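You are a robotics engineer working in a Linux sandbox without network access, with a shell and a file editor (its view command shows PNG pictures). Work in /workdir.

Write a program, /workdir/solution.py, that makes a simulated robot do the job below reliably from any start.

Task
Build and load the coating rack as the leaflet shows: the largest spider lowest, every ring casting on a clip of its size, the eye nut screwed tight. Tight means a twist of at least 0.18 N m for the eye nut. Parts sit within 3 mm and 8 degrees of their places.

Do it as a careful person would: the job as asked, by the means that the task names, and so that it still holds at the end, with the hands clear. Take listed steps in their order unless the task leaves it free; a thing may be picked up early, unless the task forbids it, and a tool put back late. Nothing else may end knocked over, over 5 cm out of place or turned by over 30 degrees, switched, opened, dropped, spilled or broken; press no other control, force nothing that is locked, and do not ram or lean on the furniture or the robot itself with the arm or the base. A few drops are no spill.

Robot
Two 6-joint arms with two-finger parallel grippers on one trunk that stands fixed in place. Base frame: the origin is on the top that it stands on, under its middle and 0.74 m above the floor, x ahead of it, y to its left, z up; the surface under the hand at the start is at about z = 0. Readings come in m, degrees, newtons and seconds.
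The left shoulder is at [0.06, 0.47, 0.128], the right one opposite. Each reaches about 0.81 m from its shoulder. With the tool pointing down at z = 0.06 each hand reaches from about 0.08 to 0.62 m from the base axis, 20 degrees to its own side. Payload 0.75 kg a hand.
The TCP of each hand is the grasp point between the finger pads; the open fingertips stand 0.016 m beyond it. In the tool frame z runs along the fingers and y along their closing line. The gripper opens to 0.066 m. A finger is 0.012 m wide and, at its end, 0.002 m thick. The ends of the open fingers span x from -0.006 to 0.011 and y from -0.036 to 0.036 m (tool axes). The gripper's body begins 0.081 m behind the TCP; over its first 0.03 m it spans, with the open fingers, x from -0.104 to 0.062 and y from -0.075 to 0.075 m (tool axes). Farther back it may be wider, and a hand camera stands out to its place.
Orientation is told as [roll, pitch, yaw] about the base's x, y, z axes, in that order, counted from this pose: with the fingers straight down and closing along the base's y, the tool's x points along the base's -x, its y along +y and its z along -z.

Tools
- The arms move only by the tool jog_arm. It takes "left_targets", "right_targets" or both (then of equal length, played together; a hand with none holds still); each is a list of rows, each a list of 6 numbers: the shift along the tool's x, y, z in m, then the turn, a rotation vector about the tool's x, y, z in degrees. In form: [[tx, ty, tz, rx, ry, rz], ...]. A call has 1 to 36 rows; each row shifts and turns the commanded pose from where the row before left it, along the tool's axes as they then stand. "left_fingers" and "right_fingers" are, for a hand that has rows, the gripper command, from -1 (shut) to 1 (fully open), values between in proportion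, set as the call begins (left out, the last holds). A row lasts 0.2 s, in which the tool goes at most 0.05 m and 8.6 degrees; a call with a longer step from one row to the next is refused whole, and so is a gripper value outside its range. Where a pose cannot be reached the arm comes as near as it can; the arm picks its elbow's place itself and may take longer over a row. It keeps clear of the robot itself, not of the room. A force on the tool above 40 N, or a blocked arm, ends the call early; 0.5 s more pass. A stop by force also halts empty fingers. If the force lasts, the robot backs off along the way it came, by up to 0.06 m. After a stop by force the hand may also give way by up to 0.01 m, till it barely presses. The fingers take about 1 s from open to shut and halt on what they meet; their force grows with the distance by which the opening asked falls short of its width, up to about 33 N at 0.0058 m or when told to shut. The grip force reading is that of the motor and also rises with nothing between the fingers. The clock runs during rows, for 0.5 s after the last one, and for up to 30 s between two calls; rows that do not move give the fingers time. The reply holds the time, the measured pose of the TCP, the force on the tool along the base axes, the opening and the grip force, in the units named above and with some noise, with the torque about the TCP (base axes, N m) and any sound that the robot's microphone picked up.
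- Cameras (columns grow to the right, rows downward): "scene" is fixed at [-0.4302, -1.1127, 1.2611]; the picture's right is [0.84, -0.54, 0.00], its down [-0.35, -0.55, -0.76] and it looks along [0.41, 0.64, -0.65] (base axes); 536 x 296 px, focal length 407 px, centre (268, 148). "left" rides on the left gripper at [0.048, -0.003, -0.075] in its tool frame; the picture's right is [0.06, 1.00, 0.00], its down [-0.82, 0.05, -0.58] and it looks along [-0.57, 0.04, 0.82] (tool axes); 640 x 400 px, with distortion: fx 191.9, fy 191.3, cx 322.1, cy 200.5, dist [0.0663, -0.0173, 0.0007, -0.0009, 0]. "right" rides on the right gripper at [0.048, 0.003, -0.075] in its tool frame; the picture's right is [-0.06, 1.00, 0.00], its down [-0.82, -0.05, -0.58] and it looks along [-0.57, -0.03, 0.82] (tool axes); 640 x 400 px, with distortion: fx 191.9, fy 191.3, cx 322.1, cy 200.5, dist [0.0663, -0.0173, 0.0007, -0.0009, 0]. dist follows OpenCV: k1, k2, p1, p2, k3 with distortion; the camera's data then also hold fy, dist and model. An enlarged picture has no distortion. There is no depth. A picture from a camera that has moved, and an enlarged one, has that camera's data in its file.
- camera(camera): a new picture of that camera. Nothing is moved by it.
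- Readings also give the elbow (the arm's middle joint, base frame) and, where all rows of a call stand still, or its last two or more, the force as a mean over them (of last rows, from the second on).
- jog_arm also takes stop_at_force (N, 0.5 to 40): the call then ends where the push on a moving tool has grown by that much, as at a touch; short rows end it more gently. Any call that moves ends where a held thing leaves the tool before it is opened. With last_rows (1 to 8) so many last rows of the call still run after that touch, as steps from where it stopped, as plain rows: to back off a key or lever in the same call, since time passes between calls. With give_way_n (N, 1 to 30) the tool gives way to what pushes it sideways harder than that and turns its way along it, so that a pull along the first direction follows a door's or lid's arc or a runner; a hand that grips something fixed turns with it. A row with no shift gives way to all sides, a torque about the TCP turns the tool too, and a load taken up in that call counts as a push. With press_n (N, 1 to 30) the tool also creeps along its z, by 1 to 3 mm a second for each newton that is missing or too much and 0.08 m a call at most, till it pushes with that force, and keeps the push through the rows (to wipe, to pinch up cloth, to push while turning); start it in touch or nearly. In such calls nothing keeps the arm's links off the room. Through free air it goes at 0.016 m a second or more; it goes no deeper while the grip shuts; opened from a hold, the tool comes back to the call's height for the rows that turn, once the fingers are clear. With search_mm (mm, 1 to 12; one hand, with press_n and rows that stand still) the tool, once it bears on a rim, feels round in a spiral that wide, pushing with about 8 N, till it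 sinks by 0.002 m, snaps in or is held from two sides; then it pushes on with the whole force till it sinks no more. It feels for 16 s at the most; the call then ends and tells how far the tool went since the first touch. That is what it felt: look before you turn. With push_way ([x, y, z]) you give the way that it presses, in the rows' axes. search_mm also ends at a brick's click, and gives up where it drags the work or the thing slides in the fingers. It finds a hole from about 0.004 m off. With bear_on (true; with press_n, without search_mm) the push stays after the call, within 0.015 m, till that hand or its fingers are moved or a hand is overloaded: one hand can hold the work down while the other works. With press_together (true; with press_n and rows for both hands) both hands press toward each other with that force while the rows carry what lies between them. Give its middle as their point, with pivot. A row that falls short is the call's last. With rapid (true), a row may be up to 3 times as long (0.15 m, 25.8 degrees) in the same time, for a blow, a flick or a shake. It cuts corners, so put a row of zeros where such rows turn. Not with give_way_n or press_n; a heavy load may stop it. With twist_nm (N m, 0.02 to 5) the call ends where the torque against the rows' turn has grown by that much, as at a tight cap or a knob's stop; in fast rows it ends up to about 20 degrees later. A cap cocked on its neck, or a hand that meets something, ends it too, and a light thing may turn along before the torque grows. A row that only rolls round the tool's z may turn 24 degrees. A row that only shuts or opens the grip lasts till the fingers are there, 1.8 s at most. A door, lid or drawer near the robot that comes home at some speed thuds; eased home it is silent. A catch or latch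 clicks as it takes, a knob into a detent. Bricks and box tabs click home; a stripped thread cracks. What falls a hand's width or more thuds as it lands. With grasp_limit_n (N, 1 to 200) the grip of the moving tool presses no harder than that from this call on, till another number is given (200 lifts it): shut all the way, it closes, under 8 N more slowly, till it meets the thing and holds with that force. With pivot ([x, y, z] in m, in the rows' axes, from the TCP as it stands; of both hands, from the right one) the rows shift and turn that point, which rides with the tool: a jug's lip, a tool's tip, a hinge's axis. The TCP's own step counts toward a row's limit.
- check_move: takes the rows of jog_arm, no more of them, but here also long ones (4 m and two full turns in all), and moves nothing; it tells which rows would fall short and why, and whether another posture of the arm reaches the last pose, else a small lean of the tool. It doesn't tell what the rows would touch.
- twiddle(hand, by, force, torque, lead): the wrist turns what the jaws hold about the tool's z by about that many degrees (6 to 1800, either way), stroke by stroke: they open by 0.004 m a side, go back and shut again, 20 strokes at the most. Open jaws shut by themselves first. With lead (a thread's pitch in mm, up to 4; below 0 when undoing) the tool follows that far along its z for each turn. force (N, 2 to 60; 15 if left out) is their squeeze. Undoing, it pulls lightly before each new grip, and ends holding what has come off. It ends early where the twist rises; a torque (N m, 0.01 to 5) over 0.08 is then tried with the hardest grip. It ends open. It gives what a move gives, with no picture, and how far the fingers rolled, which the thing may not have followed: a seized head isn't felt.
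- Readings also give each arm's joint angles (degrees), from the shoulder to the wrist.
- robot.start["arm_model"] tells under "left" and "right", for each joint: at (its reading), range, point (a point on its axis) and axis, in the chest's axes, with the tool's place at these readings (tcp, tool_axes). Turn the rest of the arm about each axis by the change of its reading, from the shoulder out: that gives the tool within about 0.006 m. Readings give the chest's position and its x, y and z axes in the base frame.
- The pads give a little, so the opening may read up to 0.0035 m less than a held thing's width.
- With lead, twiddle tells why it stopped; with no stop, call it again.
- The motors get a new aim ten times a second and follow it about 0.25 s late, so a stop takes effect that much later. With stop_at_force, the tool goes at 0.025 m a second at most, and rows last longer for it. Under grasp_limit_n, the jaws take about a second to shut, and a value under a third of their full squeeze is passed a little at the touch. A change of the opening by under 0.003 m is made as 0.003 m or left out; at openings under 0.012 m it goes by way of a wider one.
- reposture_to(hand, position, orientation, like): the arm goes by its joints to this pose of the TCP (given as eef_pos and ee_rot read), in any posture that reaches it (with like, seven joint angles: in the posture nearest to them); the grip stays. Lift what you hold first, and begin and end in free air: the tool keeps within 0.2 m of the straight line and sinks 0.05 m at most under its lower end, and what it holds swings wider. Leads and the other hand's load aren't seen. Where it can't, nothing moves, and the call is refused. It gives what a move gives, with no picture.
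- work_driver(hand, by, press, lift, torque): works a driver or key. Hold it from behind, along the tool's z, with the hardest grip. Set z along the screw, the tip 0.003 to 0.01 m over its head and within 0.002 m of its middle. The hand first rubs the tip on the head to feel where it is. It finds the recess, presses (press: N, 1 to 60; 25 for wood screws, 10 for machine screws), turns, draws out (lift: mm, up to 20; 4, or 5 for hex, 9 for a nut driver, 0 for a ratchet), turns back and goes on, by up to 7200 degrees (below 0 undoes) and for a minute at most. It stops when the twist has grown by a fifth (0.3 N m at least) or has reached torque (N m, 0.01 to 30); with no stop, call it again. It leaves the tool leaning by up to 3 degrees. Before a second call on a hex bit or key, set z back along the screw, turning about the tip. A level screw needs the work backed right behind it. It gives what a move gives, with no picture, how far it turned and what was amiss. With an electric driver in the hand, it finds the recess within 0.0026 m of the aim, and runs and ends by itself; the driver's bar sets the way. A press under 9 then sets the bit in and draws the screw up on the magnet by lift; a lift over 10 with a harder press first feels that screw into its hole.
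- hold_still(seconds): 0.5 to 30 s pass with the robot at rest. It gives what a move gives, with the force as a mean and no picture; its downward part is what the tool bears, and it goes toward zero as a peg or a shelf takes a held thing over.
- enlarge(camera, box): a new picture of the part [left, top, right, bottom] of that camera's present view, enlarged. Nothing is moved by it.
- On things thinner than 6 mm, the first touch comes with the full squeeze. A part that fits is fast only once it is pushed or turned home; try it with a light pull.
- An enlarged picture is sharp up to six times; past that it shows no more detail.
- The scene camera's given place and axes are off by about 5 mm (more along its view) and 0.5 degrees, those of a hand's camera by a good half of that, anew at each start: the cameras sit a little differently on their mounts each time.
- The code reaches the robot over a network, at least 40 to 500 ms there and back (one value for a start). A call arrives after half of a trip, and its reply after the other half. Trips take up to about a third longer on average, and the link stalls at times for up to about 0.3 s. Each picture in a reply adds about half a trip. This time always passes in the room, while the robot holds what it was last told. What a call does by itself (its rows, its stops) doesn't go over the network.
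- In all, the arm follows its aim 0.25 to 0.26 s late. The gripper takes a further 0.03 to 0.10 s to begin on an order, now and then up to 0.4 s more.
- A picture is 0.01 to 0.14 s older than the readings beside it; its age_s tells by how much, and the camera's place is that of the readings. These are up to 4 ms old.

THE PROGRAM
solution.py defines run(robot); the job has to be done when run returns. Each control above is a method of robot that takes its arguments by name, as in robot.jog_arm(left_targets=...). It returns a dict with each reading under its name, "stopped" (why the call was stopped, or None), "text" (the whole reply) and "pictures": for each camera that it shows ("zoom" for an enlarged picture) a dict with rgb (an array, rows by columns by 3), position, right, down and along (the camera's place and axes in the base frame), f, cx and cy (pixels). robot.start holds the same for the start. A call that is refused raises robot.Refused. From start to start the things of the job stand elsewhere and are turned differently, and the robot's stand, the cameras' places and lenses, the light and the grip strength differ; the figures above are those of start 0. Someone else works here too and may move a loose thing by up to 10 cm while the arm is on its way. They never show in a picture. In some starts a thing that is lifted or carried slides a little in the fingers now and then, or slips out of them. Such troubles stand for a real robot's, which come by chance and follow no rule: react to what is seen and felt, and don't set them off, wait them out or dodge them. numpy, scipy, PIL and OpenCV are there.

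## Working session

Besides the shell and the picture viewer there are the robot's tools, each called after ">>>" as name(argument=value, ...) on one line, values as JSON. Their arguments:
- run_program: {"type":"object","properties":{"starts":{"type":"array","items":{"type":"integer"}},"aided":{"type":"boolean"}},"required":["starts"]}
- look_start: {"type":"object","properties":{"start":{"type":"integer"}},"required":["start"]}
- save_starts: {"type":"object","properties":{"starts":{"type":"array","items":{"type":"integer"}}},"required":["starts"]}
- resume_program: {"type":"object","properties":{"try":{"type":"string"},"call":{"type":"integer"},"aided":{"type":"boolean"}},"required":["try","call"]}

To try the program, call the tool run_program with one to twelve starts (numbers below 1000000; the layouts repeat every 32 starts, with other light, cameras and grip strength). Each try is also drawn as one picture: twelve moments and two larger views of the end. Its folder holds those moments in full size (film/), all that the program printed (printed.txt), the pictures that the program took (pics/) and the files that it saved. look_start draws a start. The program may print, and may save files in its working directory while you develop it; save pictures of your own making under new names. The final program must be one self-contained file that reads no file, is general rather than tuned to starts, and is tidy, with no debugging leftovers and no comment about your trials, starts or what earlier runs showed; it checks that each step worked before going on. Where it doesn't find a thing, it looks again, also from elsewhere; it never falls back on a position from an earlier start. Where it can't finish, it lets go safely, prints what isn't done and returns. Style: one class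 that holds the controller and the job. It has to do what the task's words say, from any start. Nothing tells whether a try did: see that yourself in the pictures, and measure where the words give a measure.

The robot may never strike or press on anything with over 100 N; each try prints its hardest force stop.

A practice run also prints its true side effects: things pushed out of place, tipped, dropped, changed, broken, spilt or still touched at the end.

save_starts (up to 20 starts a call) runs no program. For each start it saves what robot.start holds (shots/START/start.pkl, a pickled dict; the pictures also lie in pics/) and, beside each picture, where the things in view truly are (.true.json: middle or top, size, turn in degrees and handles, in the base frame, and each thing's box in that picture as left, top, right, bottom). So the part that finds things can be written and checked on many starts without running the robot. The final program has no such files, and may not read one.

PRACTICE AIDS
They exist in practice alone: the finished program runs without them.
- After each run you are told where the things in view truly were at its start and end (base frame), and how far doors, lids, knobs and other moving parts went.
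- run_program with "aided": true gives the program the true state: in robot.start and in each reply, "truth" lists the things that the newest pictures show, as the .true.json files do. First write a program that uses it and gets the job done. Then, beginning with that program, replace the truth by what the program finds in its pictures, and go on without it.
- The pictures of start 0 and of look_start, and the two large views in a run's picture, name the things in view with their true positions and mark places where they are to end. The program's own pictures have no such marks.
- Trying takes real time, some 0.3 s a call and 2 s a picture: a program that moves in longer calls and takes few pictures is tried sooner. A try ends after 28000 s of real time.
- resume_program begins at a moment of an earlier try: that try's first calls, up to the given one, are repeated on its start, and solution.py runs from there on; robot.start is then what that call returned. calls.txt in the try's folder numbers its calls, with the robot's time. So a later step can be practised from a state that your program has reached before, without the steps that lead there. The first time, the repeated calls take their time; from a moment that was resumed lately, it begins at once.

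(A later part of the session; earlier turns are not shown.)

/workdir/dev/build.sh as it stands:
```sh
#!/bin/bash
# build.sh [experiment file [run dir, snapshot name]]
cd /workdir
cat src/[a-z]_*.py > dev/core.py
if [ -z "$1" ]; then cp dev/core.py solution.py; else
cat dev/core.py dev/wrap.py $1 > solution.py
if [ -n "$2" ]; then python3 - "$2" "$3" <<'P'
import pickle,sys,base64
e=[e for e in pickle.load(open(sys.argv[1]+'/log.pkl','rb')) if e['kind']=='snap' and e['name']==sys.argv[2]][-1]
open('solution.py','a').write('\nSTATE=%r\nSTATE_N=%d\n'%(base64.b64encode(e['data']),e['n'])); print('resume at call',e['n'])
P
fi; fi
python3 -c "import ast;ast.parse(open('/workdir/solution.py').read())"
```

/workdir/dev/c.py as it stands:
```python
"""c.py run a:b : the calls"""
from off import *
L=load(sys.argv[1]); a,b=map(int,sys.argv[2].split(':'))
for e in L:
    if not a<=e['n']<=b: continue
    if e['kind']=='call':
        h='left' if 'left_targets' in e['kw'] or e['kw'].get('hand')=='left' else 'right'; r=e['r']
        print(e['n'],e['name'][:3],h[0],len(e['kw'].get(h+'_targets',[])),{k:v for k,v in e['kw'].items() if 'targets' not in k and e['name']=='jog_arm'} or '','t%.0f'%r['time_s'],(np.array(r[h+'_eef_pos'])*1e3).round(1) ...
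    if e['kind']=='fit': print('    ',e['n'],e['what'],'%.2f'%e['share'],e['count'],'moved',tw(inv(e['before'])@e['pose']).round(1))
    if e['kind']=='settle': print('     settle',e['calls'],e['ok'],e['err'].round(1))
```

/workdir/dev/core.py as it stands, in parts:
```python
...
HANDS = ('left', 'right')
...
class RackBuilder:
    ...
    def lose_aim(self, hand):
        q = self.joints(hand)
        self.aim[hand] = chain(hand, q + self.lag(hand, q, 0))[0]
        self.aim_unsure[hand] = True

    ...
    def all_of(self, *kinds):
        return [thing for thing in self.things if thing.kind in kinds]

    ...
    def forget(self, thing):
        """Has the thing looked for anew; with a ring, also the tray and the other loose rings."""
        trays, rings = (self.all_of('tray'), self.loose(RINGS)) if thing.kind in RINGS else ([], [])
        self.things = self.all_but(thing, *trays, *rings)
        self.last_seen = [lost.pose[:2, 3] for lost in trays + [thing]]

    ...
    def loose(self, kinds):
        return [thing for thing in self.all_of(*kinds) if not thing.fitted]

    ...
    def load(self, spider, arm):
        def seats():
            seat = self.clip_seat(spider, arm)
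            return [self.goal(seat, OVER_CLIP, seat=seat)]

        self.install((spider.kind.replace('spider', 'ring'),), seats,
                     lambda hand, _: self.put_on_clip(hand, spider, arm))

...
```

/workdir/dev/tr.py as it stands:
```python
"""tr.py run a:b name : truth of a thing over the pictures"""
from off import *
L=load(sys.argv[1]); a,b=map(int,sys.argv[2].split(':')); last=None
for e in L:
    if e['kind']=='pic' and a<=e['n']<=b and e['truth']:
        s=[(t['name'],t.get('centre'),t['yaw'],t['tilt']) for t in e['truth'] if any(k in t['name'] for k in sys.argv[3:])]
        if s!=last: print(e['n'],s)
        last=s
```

>>> run_program(starts=[38,40,41,42,43,44,45,46], aided=true)

```text
start 38: the program ran to its end; ended at 1625 s after 823 calls; force stops 0; side effects: none; picture: runs/042_start38/film.png
truly, at the start (base frame, m): spacer middle [0.395, -0.397, 0.008], turned -75.0 degrees; large spider middle [0.277, -0.281, 0.01], turned -52.0 degrees; large ring casting middle [0.221, 0.367, 0.023], turned -25.0 degrees; large ring casting middle [0.193, 0.307, 0.023], turned -25.0 degrees; large ring casting middle [0.165, 0.247, 0.023], turned -25.0 degrees; large ring casting middle [0.136, 0.188, 0.023], turned -25.0 degrees; spacer middle [0.478, -0.553, 0.008], turned -178.0 degrees; medium spider middle [0.254, -0.553, 0.01], turned -109.0 degrees; medium ring casting middle [0.292, 0.333, 0.023], turned -25.0 degrees; medium ring casting middle [0.263, 0.273, 0.023], turned -25.0 degrees; medium ring casting middle [0.235, 0.214, 0.023], turned -25.0 degrees; medium ring casting middle [0.207, 0.154, 0.023], turned -25.0 degrees; spacer middle [0.577, -0.384, 0.008], turned -19.0 degrees; small spider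 middle [0.445, -0.255, 0.01], turned -45.0 degrees; small ring casting middle [0.353, 0.304, 0.023], turned -25.0 degrees; small ring casting middle [0.325, 0.244, 0.023], turned -25.0 degrees
truly, at the end (base frame, m): spacer middle [0.31, -0.042, 0.026], turned 172.0 degrees; large spider middle [0.309, -0.042, 0.044], turned 178.0 degrees; large ring casting middle [0.311, 0.033, 0.039], turned 88.0 degrees; large ring casting middle [0.234, -0.041, 0.039], turned 178.0 degrees; large ring casting middle [0.384, -0.043, 0.039], turned -2.0 degrees; large ring casting middle [0.309, -0.117, 0.039], turned -92.0 degrees; spacer middle [0.309, -0.041, 0.062], turned -37.0 degrees; medium spider middle [0.309, -0.042, 0.08], turned 132.0 degrees; medium ring casting middle [0.355, 0.001, 0.075], turned 42.0 degrees; medium ring casting middle [0.267, 0.003, 0.075], turned 132.0 degrees; medium ring casting middle [0.352, -0.087, 0.075], turned -47.0 degrees; medium ring casting middle [0.264, -0.085, 0.075], turned -139.0 degrees; spacer middle [0.309, -0.041, 0.098], turned 38.0 degrees; small spider middle [0.309, -0.042, 0.116], turned -5.0 degrees; small ring casting middle [0.313, 0.008, 0.111], turned 85.0 degrees; small ring casting middle [0.259, -0.039, 0.111], turned 175.0 degrees
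S LS LR>  [170 grip [ 6.3 -1.4  1.2 -1.   0.   0.9]]
LR LR> LR LR LR S MS MR MR> MR> MR MR MR S SS SR SR SR SR C N |||||||17 16 13 19 20 24 30 28 base 0.04
The rack is built and loaded, its eye nut tight.
cpu 76 calls 823

start 40: the program ran to its end; ended at 2038 s after 870 calls; force stops 0; side effects: none; picture: runs/042_start40/film.png
truly, at the start (base frame, m): spacer middle [0.579, -0.157, 0.008], turned -27.0 degrees; large spider middle [0.285, -0.075, 0.01], turned -45.0 degrees; large ring casting middle [0.218, 0.588, 0.023], turned 0.0 degrees; large ring casting middle [0.218, 0.522, 0.023], turned 0.0 degrees; large ring casting middle [0.218, 0.456, 0.023], turned 0.0 degrees; large ring casting middle [0.218, 0.39, 0.023], turned 0.0 degrees; spacer middle [0.333, -0.424, 0.008], turned -164.0 degrees; medium spider middle [0.23, -0.271, 0.01], turned -49.0 degrees; medium ring casting middle [0.296, 0.588, 0.023], turned 0.0 degrees; medium ring casting middle [0.296, 0.522, 0.023], turned 0.0 degrees; medium ring casting middle [0.296, 0.456, 0.023], turned 0.0 degrees; medium ring casting middle [0.296, 0.39, 0.023], turned 0.0 degrees; spacer middle [0.479, -0.312, 0.008], turned -78.0 degrees; small spider middle [0.445, -0.055, 0.01], turned -45.0 degrees; small ring casting middle [0.364, 0.588, 0.023], turned 0.0 degrees; small ring casting middle [0.364, 0.522, 0.023], turned 0.0 degrees
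truly, at the end (base frame, m): spacer middle [0.311, 0.16, 0.098], turned 120.0 degrees; large spider middle [0.311, 0.16, 0.044], turned -2.0 degrees; large ring casting middle [0.386, 0.159, 0.039], turned -2.0 degrees; large ring casting middle [0.312, 0.235, 0.039], turned 88.0 degrees; large ring casting middle [0.236, 0.16, 0.039], turned 178.0 degrees; large ring casting middle [0.311, 0.084, 0.039], turned -91.0 degrees; spacer middle [0.31, 0.161, 0.062], turned -125.0 degrees; medium spider middle [0.31, 0.16, 0.08], turned -47.0 degrees; medium ring casting middle [0.355, 0.203, 0.075], turned 43.0 degrees; medium ring casting middle [0.266, 0.116, 0.075], turned -138.0 degrees; medium ring casting middle [0.353, 0.115, 0.075], turned -47.0 degrees; medium ring casting middle [0.267, 0.204, 0.075], turned 133.0 degrees; spacer middle [0.31, 0.159, 0.026], turned -49.0 degrees; small spider middle [0.311, 0.16, 0.116], turned -3.0 degrees; small ring casting middle [0.361, 0.158, 0.111], turned -5.0 degrees; small ring casting middle [0.312, 0.211, 0.111], turned 87.0 degrees
S> S LS LR LR LR LR S> S Trying again: the spacer is not where it was.
 [280 put away]
S MS>  [328 grip [-1.2 -1.   6.5  0.6 -0.3 -1.5]]
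MS MR MR MR MR S> S SS SR SR SR SR C> C LN> N ||||||0 3 6 8 10 19 19 24 base 0.04
|30 32 base 0.04
The rack is built and loaded, its eye nut tight.
cpu 110 calls 870

start 41: the program ran to its end; ended at 1531 s after 774 calls; force stops 0; side effects: none; picture: runs/042_start41/film.png
truly, at the start (base frame, m): spacer middle [0.487, -0.295, 0.008], turned -115.0 degrees; large spider middle [0.285, -0.175, 0.01], turned -45.0 degrees; large ring casting middle [0.303, 0.463, 0.023], turned -18.0 degrees; large ring casting middle [0.282, 0.401, 0.023], turned -18.0 degrees; large ring casting middle [0.262, 0.338, 0.023], turned -18.0 degrees; large ring casting middle [0.241, 0.275, 0.023], turned -18.0 degrees; spacer middle [0.395, -0.333, 0.008], turned -90.0 degrees; medium spider middle [0.245, -0.368, 0.01], turned -42.0 degrees; medium ring casting middle [0.377, 0.439, 0.023], turned -18.0 degrees; medium ring casting middle [0.356, 0.376, 0.023], turned -18.0 degrees; medium ring casting middle [0.336, 0.314, 0.023], turned -18.0 degrees; medium ring casting middle [0.315, 0.251, 0.023], turned -18.0 degrees; spacer middle [0.366, -0.526, 0.008], turned 66.0 degrees; small spider middle [0.445, -0.155, 0.01], turned -45.0 degrees; small ring casting middle [0.441, 0.418, 0.023], turned -18.0 degrees; small ring casting middle [0.421, 0.355, 0.023], turned -18.0 degrees
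truly, at the end (base frame, m): spacer middle [0.309, 0.06, 0.098], turned -26.0 degrees; large spider middle [0.31, 0.06, 0.044], turned -91.0 degrees; large ring casting middle [0.385, 0.061, 0.039], turned -1.0 degrees; large ring casting middle [0.309, 0.136, 0.039], turned 89.0 degrees; large ring casting middle [0.234, 0.059, 0.039], turned 179.0 degrees; large ring casting middle [0.311, -0.015, 0.039], turned -91.0 degrees; spacer middle [0.31, 0.06, 0.062], turned -25.0 degrees; medium spider middle [0.309, 0.06, 0.08], turned 132.0 degrees; medium ring casting middle [0.265, 0.017, 0.075], turned -138.0 degrees; medium ring casting middle [0.352, 0.016, 0.075], turned -47.0 degrees; medium ring casting middle [0.354, 0.104, 0.075], turned 42.0 degrees; medium ring casting middle [0.267, 0.105, 0.075], turned 133.0 degrees; spacer middle [0.31, 0.06, 0.026], turned -15.0 degrees; small spider middle [0.309, 0.06, 0.116], turned -3.0 degrees; small ring casting middle [0.308, 0.01, 0.111], turned -93.0 degrees; small ring casting middle [0.36, 0.058, 0.111], turned -4.0 degrees
98 aside:collar S LS Trying again: the large spider is not where it was.
 [149 put away]
LS LR LR LR LR S MS  [316 grip [-1.2 -0.   5.5  1.3 -1.1 -1.4]]
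MR MR MR MR S SS SR SR SR SR C LN> N |||||||15 17 20 21 21 21 26 31 base 0.03
The rack is built and loaded, its eye nut tight.
cpu 71 calls 774

start 42: the program ran to its end; ended at 1387 s after 764 calls; force stops 0; side effects: none; picture: runs/042_start42/film.png
truly, at the start (base frame, m): spacer middle [0.49, -0.451, 0.008], turned 92.0 degrees; large spider middle [0.285, -0.175, 0.01], turned -45.0 degrees; large ring casting middle [0.225, 0.464, 0.023], turned 10.0 degrees; large ring casting middle [0.237, 0.399, 0.023], turned 10.0 degrees; large ring casting middle [0.249, 0.334, 0.023], turned 10.0 degrees; large ring casting middle [0.261, 0.269, 0.023], turned 10.0 degrees; spacer middle [0.462, -0.401, 0.008], turned -29.0 degrees; medium spider middle [0.268, -0.351, 0.01], turned -47.0 degrees; medium ring casting middle [0.302, 0.478, 0.023], turned 10.0 degrees; medium ring casting middle [0.314, 0.413, 0.023], turned 10.0 degrees; medium ring casting middle [0.325, 0.348, 0.023], turned 10.0 degrees; medium ring casting middle [0.337, 0.283, 0.023], turned 10.0 degrees; spacer middle [0.41, -0.362, 0.008], turned -97.0 degrees; small spider middle [0.445, -0.155, 0.01], turned -45.0 degrees; small ring casting middle [0.369, 0.49, 0.023], turned 10.0 degrees; small ring casting middle [0.38, 0.425, 0.023], turned 10.0 degrees
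truly, at the end (base frame, m): spacer middle [0.308, 0.061, 0.026], turned 53.0 degrees; large spider middle [0.308, 0.06, 0.044], turned 84.0 degrees; large ring casting middle [0.383, 0.055, 0.039], turned -6.0 degrees; large ring casting middle [0.314, 0.135, 0.039], turned 84.0 degrees; large ring casting middle [0.302, -0.015, 0.039], turned -96.0 degrees; large ring casting middle [0.234, 0.066, 0.039], turned 174.0 degrees; spacer middle [0.307, 0.061, 0.062], turned -102.0 degrees; medium spider middle [0.308, 0.061, 0.08], turned -141.0 degrees; medium ring casting middle [0.355, 0.101, 0.075], turned 38.0 degrees; medium ring casting middle [0.268, 0.108, 0.075], turned 128.0 degrees; medium ring casting middle [0.348, 0.013, 0.075], turned -51.0 degrees; medium ring casting middle [0.261, 0.02, 0.075], turned -141.0 degrees; spacer middle [0.308, 0.061, 0.098], turned -15.0 degrees; small spider middle [0.308, 0.061, 0.116], turned -8.0 degrees; small ring casting middle [0.314, 0.11, 0.111], turned 82.0 degrees; small ring casting middle [0.259, 0.066, 0.111], turned 172.0 degrees
S LS LR LR LR LR S MS MR MR MR MR S SS SR SR SR SR C LN> LN> N  [604 find rack]
||||||19 21 21 24 28 27 30 30 base 0.04
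The rack is built and loaded, its eye nut tight.
cpu 81 calls 764

start 43: the program ran to its end; ended at 1465 s after 802 calls; force stops 0; side effects: none; picture: runs/042_start43/film.png
truly, at the start (base frame, m): spacer middle [0.427, -0.327, 0.008], turned -91.0 degrees; large spider middle [0.285, -0.225, 0.01], turned -45.0 degrees; large ring casting middle [0.255, 0.439, 0.023], turned -10.0 degrees; large ring casting middle [0.243, 0.374, 0.023], turned -10.0 degrees; large ring casting middle [0.232, 0.309, 0.023], turned -10.0 degrees; large ring casting middle [0.221, 0.244, 0.023], turned -10.0 degrees; spacer middle [0.395, -0.383, 0.008], turned -90.0 degrees; medium spider middle [0.27, -0.395, 0.01], turned -45.0 degrees; medium ring casting middle [0.332, 0.426, 0.023], turned -10.0 degrees; medium ring casting middle [0.32, 0.361, 0.023], turned -10.0 degrees; medium ring casting middle [0.309, 0.296, 0.023], turned -10.0 degrees; medium ring casting middle [0.298, 0.231, 0.023], turned -10.0 degrees; spacer middle [0.422, -0.55, 0.008], turned 75.0 degrees; small spider middle [0.445, -0.205, 0.01], turned -45.0 degrees; small ring casting middle [0.399, 0.414, 0.023], turned -10.0 degrees; small ring casting middle [0.387, 0.349, 0.023], turned -10.0 degrees
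truly, at the end (base frame, m): spacer middle [0.301, 0.02, 0.062], turned 113.0 degrees; large spider middle [0.301, 0.019, 0.044], turned -95.0 degrees; large ring casting middle [0.306, 0.094, 0.039], turned 84.0 degrees; large ring casting middle [0.226, 0.024, 0.039], turned 175.0 degrees; large ring casting middle [0.296, -0.056, 0.039], turned -96.0 degrees; large ring casting middle [0.375, 0.014, 0.039], turned -6.0 degrees; spacer middle [0.301, 0.019, 0.098], turned 113.0 degrees; medium spider middle [0.301, 0.02, 0.08], turned -142.0 degrees; medium ring casting middle [0.348, 0.059, 0.075], turned 37.0 degrees; medium ring casting middle [0.26, 0.067, 0.075], turned 128.0 degrees; medium ring casting middle [0.34, -0.029, 0.075], turned -51.0 degrees; medium ring casting middle [0.253, -0.02, 0.075], turned -141.0 degrees; spacer middle [0.301, 0.02, 0.026], turned 112.0 degrees; small spider middle [0.301, 0.02, 0.116], turned 82.0 degrees; small ring casting middle [0.295, -0.03, 0.111], turned -98.0 degrees; small ring casting middle [0.35, 0.015, 0.111], turned -7.0 degrees
S LS LR  [170 find rack]
LR LR LR> LR S MS MR MR MR MR S SS SR SR SR SR C LN> N |||||||24 21 21 24 26 27 29 32 base 0.04
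The rack is built and loaded, its eye nut tight.
cpu 70 calls 802

start 44: the program ran to its end; ended at 1645 s after 868 calls; force stops 0; side effects: none; picture: runs/042_start44/film.png
truly, at the start (base frame, m): spacer middle [0.483, -0.335, 0.008], turned -179.0 degrees; large spider middle [0.285, -0.075, 0.01], turned -45.0 degrees; large ring casting middle [0.217, 0.54, 0.023], turned -6.0 degrees; large ring casting middle [0.21, 0.474, 0.023], turned -6.0 degrees; large ring casting middle [0.202, 0.408, 0.023], turned -6.0 degrees; large ring casting middle [0.195, 0.343, 0.023], turned -6.0 degrees; spacer middle [0.398, -0.355, 0.008], turned 67.0 degrees; medium spider middle [0.241, -0.275, 0.01], turned -47.0 degrees; medium ring casting middle [0.294, 0.531, 0.023], turned -6.0 degrees; medium ring casting middle [0.287, 0.465, 0.023], turned -6.0 degrees; medium ring casting middle [0.28, 0.4, 0.023], turned -6.0 degrees; medium ring casting middle [0.273, 0.334, 0.023], turned -6.0 degrees; spacer middle [0.666, -0.122, 0.008], turned -152.0 degrees; small spider middle [0.437, -0.055, 0.01], turned -43.0 degrees; small ring casting middle [0.362, 0.523, 0.023], turned -6.0 degrees; small ring casting middle [0.355, 0.458, 0.023], turned -6.0 degrees
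truly, at the end (base frame, m): spacer middle [0.311, 0.16, 0.062], turned -93.0 degrees; large spider middle [0.311, 0.159, 0.044], turned -2.0 degrees; large ring casting middle [0.386, 0.159, 0.039], turned -2.0 degrees; large ring casting middle [0.312, 0.234, 0.039], turned 88.0 degrees; large ring casting middle [0.236, 0.16, 0.039], turned 178.0 degrees; large ring casting middle [0.31, 0.084, 0.039], turned -92.0 degrees; spacer middle [0.311, 0.158, 0.026], turned 114.0 degrees; medium spider middle [0.311, 0.159, 0.08], turned -48.0 degrees; medium ring casting middle [0.354, 0.114, 0.075], turned -48.0 degrees; medium ring casting middle [0.356, 0.201, 0.075], turned 41.0 degrees; medium ring casting middle [0.266, 0.116, 0.075], turned -139.0 degrees; medium ring casting middle [0.269, 0.204, 0.075], turned 132.0 degrees; spacer middle [0.31, 0.159, 0.098], turned -125.0 degrees; small spider middle [0.311, 0.159, 0.116], turned -95.0 degrees; small ring casting middle [0.361, 0.156, 0.111], turned -5.0 degrees; small ring casting middle [0.261, 0.162, 0.111], turned 175.0 degrees
S> S LS LR LR LR LR S> S MS> MS MR MR MR MR S> S SS SR SR SR SR C> C LN> N ||||||20 19 21 20 20 25 27 29 base 0.04
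|36 38 base 0.04
The rack is built and loaded, its eye nut tight.
cpu 119 calls 868

start 45: the program ran to its end; ended at 1654 s after 867 calls; force stops 0; side effects: none; picture: runs/042_start45/film.png
truly, at the start (base frame, m): spacer middle [0.438, -0.159, 0.008], turned -161.0 degrees; large spider middle [0.276, -0.374, 0.01], turned -49.0 degrees; large ring casting middle [0.199, 0.3, 0.023], turned -21.0 degrees; large ring casting middle [0.175, 0.239, 0.023], turned -21.0 degrees; large ring casting middle [0.151, 0.178, 0.023], turned -21.0 degrees; large ring casting middle [0.127, 0.116, 0.023], turned -21.0 degrees; spacer middle [0.457, -0.537, 0.008], turned 35.0 degrees; medium spider middle [0.276, -0.572, 0.01], turned -44.0 degrees; medium ring casting middle [0.272, 0.272, 0.023], turned -21.0 degrees; medium ring casting middle [0.248, 0.21, 0.023], turned -21.0 degrees; medium ring casting middle [0.199, 0.087, 0.023], turned -21.0 degrees; spacer middle [0.462, -0.713, 0.008], turned -23.0 degrees; small spider middle [0.445, -0.355, 0.01], turned -45.0 degrees; small ring casting middle [0.335, 0.247, 0.023], turned -21.0 degrees; small ring casting middle [0.311, 0.185, 0.023], turned -21.0 degrees; small ring casting middle [0.287, 0.124, 0.023], turned -21.0 degrees
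truly, at the end (base frame, m): spacer middle [0.309, -0.14, 0.098], turned 103.0 degrees; large spider middle [0.31, -0.14, 0.044], turned 89.0 degrees; large ring casting middle [0.31, -0.066, 0.039], turned 89.0 degrees; large ring casting middle [0.385, -0.14, 0.039], turned -1.0 degrees; large ring casting middle [0.311, -0.215, 0.039], turned -91.0 degrees; large ring casting middle [0.235, -0.141, 0.039], turned 178.0 degrees; spacer middle [0.31, -0.14, 0.062], turned -47.0 degrees; medium spider middle [0.31, -0.14, 0.08], turned 133.0 degrees; medium ring casting middle [0.267, -0.096, 0.075], turned 132.0 degrees; medium ring casting middle [0.353, -0.185, 0.075], turned -47.0 degrees; medium ring casting middle [0.354, -0.097, 0.075], turned 42.0 degrees; medium ring casting middle [0.266, -0.183, 0.075], turned -137.0 degrees; spacer middle [0.31, -0.139, 0.026], turned 74.0 degrees; small spider middle [0.31, -0.14, 0.116], turned -94.0 degrees; small ring casting middle [0.36, -0.142, 0.111], turned -3.0 degrees; small ring casting middle [0.312, -0.09, 0.111], turned 87.0 degrees
S LS LR LR> LR LR> LR LR S MS MR MR MR> MR MR> MR S SS SR SR> SR  [586 grip [-5.5  0.3  0.7 -0.6  2.7  0. ]]
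SR SR> SR C LN> N ||||||18 21 22 22 24 28 28 36 base 0.04
The rack is built and loaded, its eye nut tight.
cpu 95 calls 867

start 46: the program ran to its end; ended at 1664 s after 899 calls; force stops 0; side effects: none; picture: runs/042_start46/film.png
truly, at the start (base frame, m): spacer middle [0.463, 0.008, 0.008], turned 53.0 degrees; large spider middle [0.269, -0.273, 0.01], turned -38.0 degrees; large ring casting middle [0.211, 0.313, 0.023], turned -8.0 degrees; large ring casting middle [0.202, 0.248, 0.023], turned -8.0 degrees; large ring casting middle [0.193, 0.182, 0.023], turned -8.0 degrees; large ring casting middle [0.184, 0.117, 0.023], turned -8.0 degrees; spacer middle [0.457, -0.439, 0.008], turned 134.0 degrees; medium spider middle [0.252, -0.564, 0.01], turned 167.0 degrees; medium ring casting middle [0.288, 0.302, 0.023], turned -8.0 degrees; medium ring casting middle [0.279, 0.237, 0.023], turned -8.0 degrees; medium ring casting middle [0.27, 0.171, 0.023], turned -8.0 degrees; medium ring casting middle [0.261, 0.106, 0.023], turned -8.0 degrees; spacer middle [0.401, -0.459, 0.008], turned -20.0 degrees; small spider middle [0.445, -0.255, 0.01], turned -45.0 degrees; small ring casting middle [0.356, 0.293, 0.023], turned -8.0 degrees; small ring casting middle [0.347, 0.227, 0.023], turned -8.0 degrees
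truly, at the end (base frame, m): spacer middle [0.307, -0.043, 0.098], turned 109.0 degrees; large spider middle [0.307, -0.043, 0.044], turned 90.0 degrees; large ring casting middle [0.306, 0.032, 0.039], turned 89.0 degrees; large ring casting middle [0.232, -0.044, 0.039], turned 179.0 degrees; large ring casting middle [0.308, -0.118, 0.039], turned -91.0 degrees; large ring casting middle [0.382, -0.042, 0.039], turned -1.0 degrees; spacer middle [0.308, -0.043, 0.026], turned 125.0 degrees; medium spider middle [0.307, -0.043, 0.08], turned 43.0 degrees; medium ring casting middle [0.351, 0.001, 0.075], turned 42.0 degrees; medium ring casting middle [0.263, 0.002, 0.075], turned 133.0 degrees; medium ring casting middle [0.35, -0.087, 0.075], turned -47.0 degrees; medium ring casting middle [0.263, -0.086, 0.075], turned -137.0 degrees; spacer middle [0.307, -0.043, 0.062], turned -148.0 degrees; small spider middle [0.307, -0.043, 0.116], turned -2.0 degrees; small ring casting middle [0.257, -0.043, 0.111], turned 178.0 degrees; small ring casting middle [0.307, -0.093, 0.111], turned -91.0 degrees
97 aside:small ring S LS LR LR LR> LR LR> LR S MS MR> MR MR> MR> MR MR MR S SS SR SR SR SR C LN> LN> N ||||||18 18 20 21 28 26 31 28 base 0.04
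The rack is built and loaded, its eye nut tight.
cpu 114 calls 899
```

```bash
cd /workdir/dev; cat rest.py; python3 - <<'P'
from off import *
L=load('041_start38')
print([(e['n'],e['name']) for e in L if e['kind']=='snap'])
print([(e['n'],e['thing'],e['hand'],(e['at'][:3,3]*1e3).round(),e['goal'].seat is None) for e in L if e['kind']=='note' and e['what']=='plan' and 330<e['n']<420])
P
sed -n 410,418p ../runs/041_start38/calls.txt | cut -c1-150
```

```text
def experiment(b):
    n=[sum(t.fitted for t in b.things)]; inst=b.install
    def install(kinds,*a):
        if n[0]>0:
            n[0]-=1; return [t for t in b.all_of(*kinds) if t.fitted][0]
        return inst(kinds,*a)
    b.__class__=type('R',(Dev,),dict(survey=lambda s:None,install=lambda s,k,*a:install(k,*a)))
    b.run()
[(99, 'found'), (99, '0'), (129, '1'), (154, '2'), (200, '3'), (238, '4'), (259, '5'), (281, '6'), (308, '7'), (336, '8'), (364, '9'), (556, '10'), (580, '11')]
[(336, 'medium ring', 'left', array([194., 157.,  20.]), False), (364, 'medium ring', 'left', array([224., 216.,  20.]), True), (379, 'medium ring', 'left', array([404., 100.,   0.]), True), (399, 'medium ring', 'right', array([ 160., -101.,    0.]), False)]
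410 873.5 s jog_arm
411 875.6 s jog_arm
412 875.9 s enlarge
413 883.4 s jog_arm
414 885.5 s jog_arm
415 887.2 s jog_arm
416 889.4 s jog_arm
417 890.3 s reposture_to
418 898.2 s jog_arm
```

```bash
cd /workdir/dev; cat > rest38.py <<'P'
def experiment(b):
    b.reply=b.robot.r.start; b.robot.n=416
    for h in HANDS: b.lose_aim(h)
    b.forget(b.loose(('medium ring',))[0]); b.last_seen[-1]=np.array([.33,-.25])
    spider=[t for t in b.all_of('medium spider')][0]
    for arm in (1,2,3):
        b.load(spider,arm); print(b.robot.n)
P
cd ..; dev/build.sh dev/rest38.py runs/041_start38 9
```

```text
resume at call 364
```

>>> resume_program(try="041_start38", call=416, aided=true)

```text
start 38: the program ran to its end; ended at 1167 s after 140 calls; force stops 0; side effects: none; picture: runs/043_start38/film.png
truly, at the start (base frame, m): spacer middle [0.395, -0.397, 0.008], turned -75.0 degrees; large spider middle [0.277, -0.281, 0.01], turned -52.0 degrees; large ring casting middle [0.221, 0.367, 0.023], turned -25.0 degrees; large ring casting middle [0.193, 0.307, 0.023], turned -25.0 degrees; large ring casting middle [0.165, 0.247, 0.023], turned -25.0 degrees; large ring casting middle [0.136, 0.188, 0.023], turned -25.0 degrees; spacer middle [0.478, -0.553, 0.008], turned -178.0 degrees; medium spider middle [0.254, -0.553, 0.01], turned -109.0 degrees; medium ring casting middle [0.292, 0.333, 0.023], turned -25.0 degrees; medium ring casting middle [0.263, 0.273, 0.023], turned -25.0 degrees; medium ring casting middle [0.235, 0.214, 0.023], turned -25.0 degrees; medium ring casting middle [0.207, 0.154, 0.023], turned -25.0 degrees; spacer middle [0.577, -0.384, 0.008], turned -19.0 degrees; small spider middle [0.445, -0.255, 0.01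], turned -45.0 degrees; small ring casting middle [0.353, 0.304, 0.023], turned -25.0 degrees; small ring casting middle [0.325, 0.244, 0.023], turned -25.0 degrees
truly, at the end (base frame, m): spacer middle [0.31, -0.04, 0.026], turned -165.0 degrees; large spider middle [0.31, -0.04, 0.044], turned 180.0 degrees; large ring casting middle [0.309, 0.035, 0.039], turned 90.0 degrees; large ring casting middle [0.235, -0.041, 0.039], turned 180.0 degrees; large ring casting middle [0.385, -0.039, 0.039], turned 0.0 degrees; large ring casting middle [0.311, -0.116, 0.039], turned -90.0 degrees; spacer middle [0.31, -0.04, 0.062], turned -22.0 degrees; medium spider middle [0.31, -0.04, 0.08], turned 134.0 degrees; medium ring casting middle [0.353, 0.004, 0.075], turned 44.0 degrees; medium ring casting middle [0.266, 0.003, 0.075], turned 134.0 degrees; medium ring casting middle [0.354, -0.083, 0.075], turned -46.0 degrees; medium ring casting middle [0.267, -0.084, 0.075], turned -136.0 degrees; spacer middle [0.577, -0.384, 0.008], turned -19.0 degrees; small spider middle [0.445, -0.255, 0.01], turned -45.0 degrees; small ring casting middle [0.353, 0.304, 0.023], turned -25.0 degrees; small ring casting middle [0.325, 0.244, 0.023], turned -25.0 degrees
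MR Trying again: the medium ring has shifted in the fingers.
 [448 put away]
MR Trying again: the medium ring is not in the fingers.
 [464 put away]
MR Trying again: the medium ring is not in the fingers.
 [480 put away]
MR Trying again: the medium ring is not where it was.
 [490 put away]
MR 515
MR 537
MR 556
cpu 14 calls 556
```

```bash
cd /workdir/dev; python3 c.py 043_start38 430:516 | grep -v "large ring\|small ring\|tray" | cut -c1-190 | awk '{k=$1; c[k]++; if (c[k]<=2) print}'; python3 tr.py 043_start38 416:520 "medium ring" | cut -c1-420
```

```text
     430 medium ring 0.24 19 moved [ -3.8   3.7  -0.   -0.    0.  -27.5]
431 jog l 20  t919 [256.5 458.4 273.9] [-5.2, -1.9, -4.2] F [1.9, -0.3, 0.8] T [0.01, 0.01, -0.04] w 0.0658 0.0 
432 jog r 17  t923 [ 323.4 -278.4  325.9] [2.9, 2.5, -1.1] F [-0.4, -0.8, -2.5] T [-0.01, -0.1, -0.05] w 0.0449 0.1 
433 jog r 2 {'right_fingers': 1.0} t924 [ 323.3 -278.1  326.1] [3.0, 2.6, -1.1] F [-0.9, -0.4, -1.7] T [0.0, -0.01, -0.01] w 0.066 0.0 
     434 medium ring 0.45 17 moved [ 10.6  -1.   -0.    0.    0.  105.9]
     435 medium ring 0.31 13 moved [ 3.4  0.4 -0.  -0.   0.  97.4]
     434 medium ring 0.82 66 moved [  -1.8   -0.3   -0.    -0.    -0.  -138.6]
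     436 medium ring 1.00 80 moved [   0.7    1.    -0.1   -0.1   -0.  -139.1]
437 jog r 2 {'right_fingers': 0.3572727272727274} t928 [ 323.7 -278.3  326.3] [3.0, 2.5, -1.1] F [-0.3, -0.8, 0.6] T [0.03, 0.04, 0.03] w 0.0449 0.0 
438 jog r 17  t932 [ 363.5 -271.9   55.1] [2.9, -10.3, 35.7] F [-0.3, 0.5, 0.5] T [-0.05, 0.05, 0.0] w 0.0449 0.1 
     439 medium ring 0.82 66 moved [-0.7  0.8 -0.4  0.1 -0.2 -0.2]
     439 medium ring 0.86 69 moved [-0.7  0.8 -0.3  0.1 -0.6 -0.2]
440 jog r 6  t935 [ 361.8 -273.7   34.7] [2.9, -9.5, 35.4] F [0.5, 0.6, 1.2] T [-0.06, 0.05, 0.02] w 0.0449 0.0 
     settle 0 True [ 0.7  0.3 -0.5 -0.1  0.1 -0.1]
     441 medium ring 0.97 78 moved [-0.4  0.2 -1.1 -0.  -0.1  0. ]
442 jog r 6  t937 [ 363.1 -273.5   20. ] [2.8, -9.5, 35.3] F [0.2, 0.1, 1.1] T [-0.06, 0.05, 0.01] w 0.0449 0.0 
443 rep r 0  t938 [ 362.4 -274.1   20. ] [2.8, -9.2, 35.3] F [-0.2, 0.3, -2.0] T [0.06, -0.06, 0.0] w 0.0449 0.0 
444 rep r 0  t939 [ 363.4 -273.9   21.1] [2.8, -9.3, 35.3] F [-0.3, 0.4, -0.8] T [0.05, -0.01, 0.03] w 0.0449 0.1 
     settle 2 True [ 0.1 -0.2  0.  -0.   0.1 -0.1]
445 jog r 2 {'right_fingers': -1.0} t941 [ 363.7 -273.7   21.5] [2.8, -9.4, 35.4] F [0.7, 0.8, 0.0] T [-0.05, 0.02, -0.01] w 0.029 20.9 
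446 jog r 7  t943 [ 362.9 -273.3   56.6] [3.0, -9.5, 35.3] F [0.6, -0.2, -1.8] T [0.03, -0.04, -0.02] w 0.029 21.3 
     447 medium ring 0.32 21 moved [-6.4  0.6  0.7 -0.1  1.   2. ]
     448 medium ring 0.56 36 moved [-11.5   0.6  -0.8   0.3  24.8   2.3]
     448 medium ring 0.56 36 moved [-10.8   0.5   0.4   0.5  20.2   1.6]
449 jog r 7  t946 [ 362.3 -272.9   86. ] [3.2, -9.5, 35.5] F [0.0, 0.4, -1.4] T [0.02, -0.08, 0.0] w 0.029 21.2 
450 jog r 33  t954 [ 396.7 -398.4   71.1] [-1.5, -7.1, -105.2] F [0.4, -0.4, 0.8] T [-0.01, 0.05, 0.04] w 0.029 20.9 
451 jog r 9 {'stop_at_force': 10} t957 [ 397.3 -399.8   22.5] [-1.1, -7.4, -105.8] F [0.8, -0.5, -0.2] T [-0.01, 0.09, -0.03] w 0.029 21.0 
452 jog r 2 {'right_fingers': 0.3572727272727274} t958 [ 396.3 -400.    20.6] [-1.4, -7.6, -105.8] F [-0.8, 0.1, 1.0] T [0.0, 0.08, -0.01] w 0.0451 0.1 
453 jog r 7  t960 [ 396.4 -399.8   55.7] [-1.2, -7.3, -105.6] F [0.1, -0.3, -1.9] T [0.01, -0.08, 0.0] w 0.0451 0.0 
454 jog r 2 {'right_fingers': 0.3572727272727274} t962 [ 396.8 -399.5   56.7] [-1.1, -7.2, -105.6] F [0.7, 0.1, -1.9] T [0.04, -0.09, 0.02] w 0.0451 0.0 
455 jog r 33  t970 [ 397.9 -393.2   51.3] [1.3, 12.5, 74.0] F [0.2, 0.5, 1.8] T [-0.04, 0.04, -0.05] w 0.0451 0.0 
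     456 medium ring 0.46 37 moved [-4.1 -0.1  0.7 -0.   0.   2.4]
     456 medium ring 0.41 33 moved [-3.8  0.1 -0.3  0.   0.   0.9]
457 jog r 7  t972 [ 392.7 -404.5   29.4] [-3.0, 18.2, 74.2] F [-0.5, -0.5, 0.3] T [0.0, 0.07, -0.01] w 0.0451 0.0 
     458 medium ring 1.00 80 moved [ 0.5  0.2 -1.1  0.1 -0.  -0.4]
459 jog r 6  t975 [ 392.5 -404.7   15.7] [-3.2, 18.1, 73.8] F [0.7, 0.3, 1.5] T [0.04, 0.06, -0.02] w 0.0451 0.1 
460 rep r 0  t976 [ 392.2 -405.    15.6] [-2.9, 18.0, 74.1] F [-1.9, -0.5, 0.8] T [0.04, -0.06, 0.05] w 0.0451 0.1 
461 rep r 0  t977 [ 393.  -404.6   15.8] [-2.9, 18.0, 74.0] F [-1.7, -0.1, 0.6] T [0.03, -0.03, 0.0] w 0.0451 0.1 
462 rep r 0  t978 [ 393.3 -405.2   16.3] [-2.9, 18.2, 74.1] F [-0.2, -1.6, -0.5] T [0.01, 0.0, 0.01] w 0.0451 0.0 
463 jog r 2 {'right_fingers': -1.0} t979 [ 393.4 -405.3   17.7] [-3.1, 18.4, 73.8] F [-0.7, 0.3, -0.7] T [0.02, 0.0, 0.0] w 0.0079 20.7 
464 jog r 7  t981 [ 393.4 -404.9   52.7] [-3.1, 18.2, 73.7] F [-0.1, 0.1, -0.9] T [0.01, -0.07, 0.05] w 0.0079 21.3 
465 jog r 6  t983 [ 394.4 -404.7   82.9] [-3.1, 18.2, 73.7] F [-0.7, 0.0, -1.4] T [-0.01, -0.07, 0.01] w 0.0079 21.6 
466 jog r 27  t990 [ 333.3 -317.3   73.1] [2.5, 16.3, 0.7] F [0.9, 0.8, -0.4] T [-0.01, -0.01, 0.03] w 0.0079 21.0 
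467 jog r 9 {'stop_at_force': 10} t993 [ 333.6 -316.9   23.9] [2.5, 16.3, 0.3] F [-0.2, 0.7, 1.4] T [-0.04, 0.06, 0.03] w 0.0079 21.0 
468 jog r 2 {'right_fingers': 0.3572727272727274} t995 [ 333.1 -316.6   23.4] [2.6, 16.3, 0.2] F [0.0, -0.2, 0.4] T [-0.03, 0.08, 0.06] w 0.0449 0.0 
469 jog r 7  t997 [ 333.2 -316.8   58.9] [2.7, 16.2, 0.7] F [0.1, -0.6, -2.4] T [0.0, -0.06, -0.03] w 0.0449 0.0 
470 jog r 2 {'right_fingers': 0.3572727272727274} t999 [ 333.6 -316.6   59.3] [2.7, 16.2, 0.7] F [0.6, 0.5, -1.3] T [0.01, -0.04, 0.01] w 0.0449 0.0 
471 jog r 8  t1001 [ 333.4 -316.4   54.2] [2.9, 15.9, 0.4] F [0.1, 0.8, 1.3] T [-0.06, 0.07, 0.01] w 0.0449 0.0 
     472 medium ring 0.19 15 moved [ 3.6  1.9 -0.6  0.   0.   1.5]
     472 medium ring 0.45 36 moved [ 3.1 -9.5 -0.3  0.  -0.   2.1]
473 jog r 8  t1004 [ 327.7 -325.2   31.7] [-7.0, 21.0, 0.2] F [-0.9, -1.0, 0.1] T [0.03, -0.02, -0.03] w 0.0449 0.0 
     474 medium ring 0.93 74 moved [ 0.4  0.1 -0.5  0.1  0.  -0.4]
475 jog r 6  t1006 [ 328.4 -324.8   20.5] [-6.8, 20.9, 0.1] F [-1.5, -0.1, 9.6] T [0.22, 0.04, 0.03] w 0.0446 0.1 
476 rep r 0  t1007 [ 328.4 -324.7   20.5] [-6.8, 20.9, 0.1] F [-2.0, 0.1, 9.7] T [0.15, 0.09, 0.02] w 0.0446 0.1 
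477 rep r 0  t1008 [ 328.4 -324.7   20.5] [-6.8, 20.9, 0.1] F [-1.5, -0.6, 9.4] T [0.19, 0.09, 0.04] w 0.0444 0.1 
478 rep r 0  t1009 [ 328.4 -324.7   20.5] [-6.8, 21.0, 0.1] F [-3.9, -1.7, 11.8] T [0.3, 0.04, 0.02] w 0.0444 0.1 
479 jog r 2 {'right_fingers': -1.0} t1011 [ 329.1 -323.4   18.2] [-7.5, 20.8, -0.3] F [-0.3, 0.8, 5.2] T [-0.01, 0.04, 0.0] w 0.0086 21.1 
480 jog r 7  t1013 [ 329.2 -323.2   54.6] [-7.2, 20.8, 0.0] F [-0.2, -0.1, -2.1] T [0.0, -0.03, -0.01] w 0.0084 21.4 
481 jog r 6  t1015 [ 329.8 -322.6   87. ] [-6.9, 20.7, 0.3] F [-0.1, -0.1, -0.2] T [-0.04, -0.09, -0.02] w 0.0084 20.9 
482 jog r 21  t1020 [ 330.6 -279.7   70.8] [2.4, 13.4, 62.5] F [0.1, -0.7, -0.2] T [0.04, 0.06, -0.02] w 0.0084 21.2 
483 jog r 9 {'stop_at_force': 10} t1024 [ 331.7 -279.2   19. ] [2.4, 13.5, 62.5] F [-0.3, 1.7, 1.2] T [-0.05, 0.09, 0.04] w 0.0086 20.8 
484 jog r 2 {'right_fingers': 0.3572727272727274} t1025 [ 330.8 -280.3   17.6] [2.2, 13.6, 62.4] F [-0.6, 1.3, 0.9] T [-0.01, 0.06, -0.01] w 0.0446 0.0 
485 jog r 7  t1028 [ 330.9 -278.6   53.7] [2.5, 13.3, 62.8] F [1.2, 0.6, -1.2] T [0.04, -0.04, 0.01] w 0.0446 0.1 
486 jog r 2 {'right_fingers': 0.3572727272727274} t1029 [ 331.1 -278.5   54.1] [2.5, 13.3, 62.8] F [0.8, -0.1, -1.5] T [0.06, -0.08, -0.02] w 0.0446 0.0 
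487 jog r 36  t1037 [ 329.4 -285.6   69.9] [1.1, 8.0, -83.9] F [1.5, 1.3, -0.4] T [-0.05, 0.04, 0.06] w 0.0446 0.1 
488 jog r 14  t1041 [ 329.4 -290.4   53.7] [-2.2, 11.7, -118.4] F [1.2, -0.2, 0.4] T [-0.06, 0.05, 0.01] w 0.0446 0.0 
     489 medium ring 0.16 13 moved [ 4.6  5.1 -0.1  0.  -0.  -0. ]
     489 medium ring 0.19 15 moved [ 5.2  5.  -0.   0.   0.  -0.1]
     490 medium ring 1.00 73 moved [ -0.6 -15.9   0.1  -0.1  -0.1  -1. ]
491 jog r 7  t1044 [ 328.8 -290.2   84. ] [-2.4, 11.6, -118.4] F [0.7, 0.4, -1.2] T [0.04, -0.05, -0.01] w 0.0446 0.1 
492 jog r 2 {'right_fingers': 0.3572727272727274} t1047 [ 329.5 -290.3   84.6] [-2.3, 11.7, -118.3] F [0.9, 0.6, -1.8] T [0.0, 0.01, 0.01] w 0.0446 0.1 
493 jog r 8  t1049 [ 342.7 -297.9   53.8] [-2.3, 11.8, -119.5] F [0.5, 0.1, 1.2] T [-0.03, 0.03, 0.01] w 0.0446 0.1 
     494 medium ring 1.00 80 moved [ 0.3  0.2  0.3 -0.  -0.   1. ]
495 jog r 6  t1052 [ 343.4 -298.8   30.2] [-2.0, 11.9, -118.8] F [0.4, -0.5, 0.8] T [-0.03, 0.06, 0.0] w 0.0446 0.0 
496 rep r 0  t1052 [ 343.7 -298.9   30.8] [-2.0, 11.8, -118.8] F [-1.1, 0.4, -0.7] T [0.07, -0.07, -0.01] w 0.0446 0.1 
     497 medium ring 1.00 80 moved [ 0.1 -0.3  0.8 -0.  -0.1 -0.4]
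498 jog r 5  t1055 [ 345.  -297.9   18.9] [-2.0, 12.0, -118.9] F [1.1, 0.0, 1.1] T [-0.01, 0.07, 0.04] w 0.0446 0.1 
499 rep r 0  t1056 [ 343.6 -298.8   18.9] [-2.3, 11.5, -119.4] F [-0.7, 0.1, -2.0] T [0.06, -0.06, -0.03] w 0.0446 0.0 
500 rep r 0  t1056 [ 345.  -298.8   20.3] [-1.9, 11.8, -119.3] F [1.3, 0.0, -1.1] T [-0.02, 0.05, 0.0] w 0.0446 0.1 
501 jog r 2 {'right_fingers': -1.0} t1058 [ 345.5 -297.9   20.7] [-1.9, 12.1, -119.3] F [0.5, 0.8, 0.2] T [-0.01, -0.01, -0.02] w 0.0298 20.7 
502 jog r 7  t1060 [ 345.6 -297.3   55.7] [-2.2, 12.0, -119.5] F [0.8, -0.5, -2.1] T [0.03, -0.05, -0.04] w 0.0298 20.7 
     503 medium ring 0.99 66 moved [-0.1  1.   0.1 -2.1 -1.9 -0.4]
504 jog r 36  t1069 [ 366.3 -202.4  180.6] [5.0, -1.2, -1.0] F [-1.4, -1.2, -0.3] T [0.04, -0.05, 0.02] w 0.0298 21.2 
505 jog r 36  t1076 [348.2 -86.9 119.8] [-1.2, 4.6, 130.0] F [0.3, -0.4, 0.3] T [-0.02, 0.0, 0.02] w 0.0298 20.7 
506 jog r 4  t1078 [348.  -87.1 118.9] [-1.1, 4.6, 130.0] F [0.6, 0.2, 1.4] T [-0.08, 0.02, -0.01] w 0.0298 21.3 
     507 medium ring 1.00 66 moved [-1.4  0.2  0.7  0.5  0.5 -0.1]
     508 medium spider 0.83 45 moved [ 0.4 -4.2 -0.5  0.6 -1.1  2.3]
509 jog r 6  t1081 [348.7 -83.  104.1] [0.2, 5.8, 132.4] F [-2.2, -3.5, -0.3] T [0.03, 0.04, 0.0] w 0.0298 20.9 
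510 rep r 0  t1082 [348.4 -83.2 106.3] [0.2, 5.8, 132.5] F [1.3, 2.5, 0.1] T [-0.08, 0.04, 0.0] w 0.0298 20.8 
511 rep r 0  t1083 [348.6 -82.9 104.3] [0.1, 5.8, 132.5] F [0.0, 0.4, 0.1] T [-0.04, 0.05, 0.02] w 0.0298 21.0 
512 jog r 6  t1085 [348.1 -83.2  90.2] [0.2, 5.8, 132.2] F [0.4, 0.9, 0.9] T [-0.06, 0.08, 0.02] w 0.0298 20.8 
513 jog r 2 {'right_fingers': 0.3572727272727274} t1086 [348.  -83.4  89.8] [0.3, 5.8, 132.2] F [0.1, 0.9, 1.0] T [0.0, 0.0, 0.0] w 0.0449 0.1 
514 jog r 8  t1088 [347.8 -83.2 121.8] [0.0, 5.7, 132.4] F [0.6, 0.4, -1.1] T [0.04, -0.07, 0.01] w 0.0449 0.0 
     515 medium ring 1.00 78 moved [-0.3  0.3  1.1  0.  -0.7 -0.4]
516 jog r 36  t1097 [ 253.5 -465.   272.9] [3.3, -0.3, -1.9] F [0.4, 0.7, 1.2] T [-0.01, -0.02, 0.02] w 0.0449 0.1 
423 [('medium ring casting', [0.292, 0.333, 0.023], -25.0, 0), ('medium ring casting', [0.263, 0.273, 0.023], -25.0, 0), ('medium ring casting', [0.362, -0.272, 0.003], -141.0, 0), ('medium ring casting', [0.267, -0.083, 0.075], -136.0, 0)]
447 [('medium ring casting', [0.292, 0.333, 0.023], -25.0, 0), ('medium ring casting', [0.263, 0.273, 0.023], -25.0, 0), ('medium ring casting', [0.375, -0.263, 0.038], -140.0, 0), ('medium ring casting', [0.267, -0.083, 0.075], -136.0, 0)]
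456 [('medium ring casting', [0.292, 0.333, 0.023], -25.0, 0), ('medium ring casting', [0.263, 0.273, 0.023], -25.0, 0), ('medium ring casting', [0.396, -0.413, 0.003], 78.0, 0), ('medium ring casting', [0.267, -0.083, 0.075], -136.0, 0)]
472 [('medium ring casting', [0.292, 0.333, 0.023], -25.0, 0), ('medium ring casting', [0.263, 0.273, 0.023], -25.0, 0), ('medium ring casting', [0.323, -0.33, 0.003], 6.0, 0), ('medium ring casting', [0.267, -0.083, 0.075], -136.0, 0)]
489 [('medium ring casting', [0.292, 0.333, 0.023], -25.0, 0), ('medium ring casting', [0.263, 0.273, 0.023], -25.0, 0), ('medium ring casting', [0.347, -0.293, 0.003], 65.0, 0), ('medium ring casting', [0.267, -0.083, 0.075], -136.0, 0)]
503 [('medium ring casting', [0.292, 0.333, 0.023], -25.0, 0), ('medium ring casting', [0.263, 0.273, 0.023], -25.0, 0), ('medium ring casting', [0.348, -0.293, 0.038], 64.0, 0), ('medium ring casting', [0.267, -0.083, 0.075], -136.0, 0)]
507 [('medium ring casting', [0.292, 0.333, 0.023], -25.0, 0), ('medium ring casting', [0.263, 0.273, 0.023], -25.0, 0), ('medium ring casting', [0.354, -0.087, 0.103], -48.0, 3), ('medium ring casting', [0.267, -0.083, 0.075], -136.0, 0)]
515 [('medium ring casting', [0.292, 0.333, 0.023], -25.0, 0), ('medium ring casting', [0.263, 0.273, 0.023], -25.0, 0), ('medium ring casting', [0.354, -0.083, 0.075], -46.0, 0), ('medium ring casting', [0.267, -0.083, 0.075], -136.0, 0)]
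```

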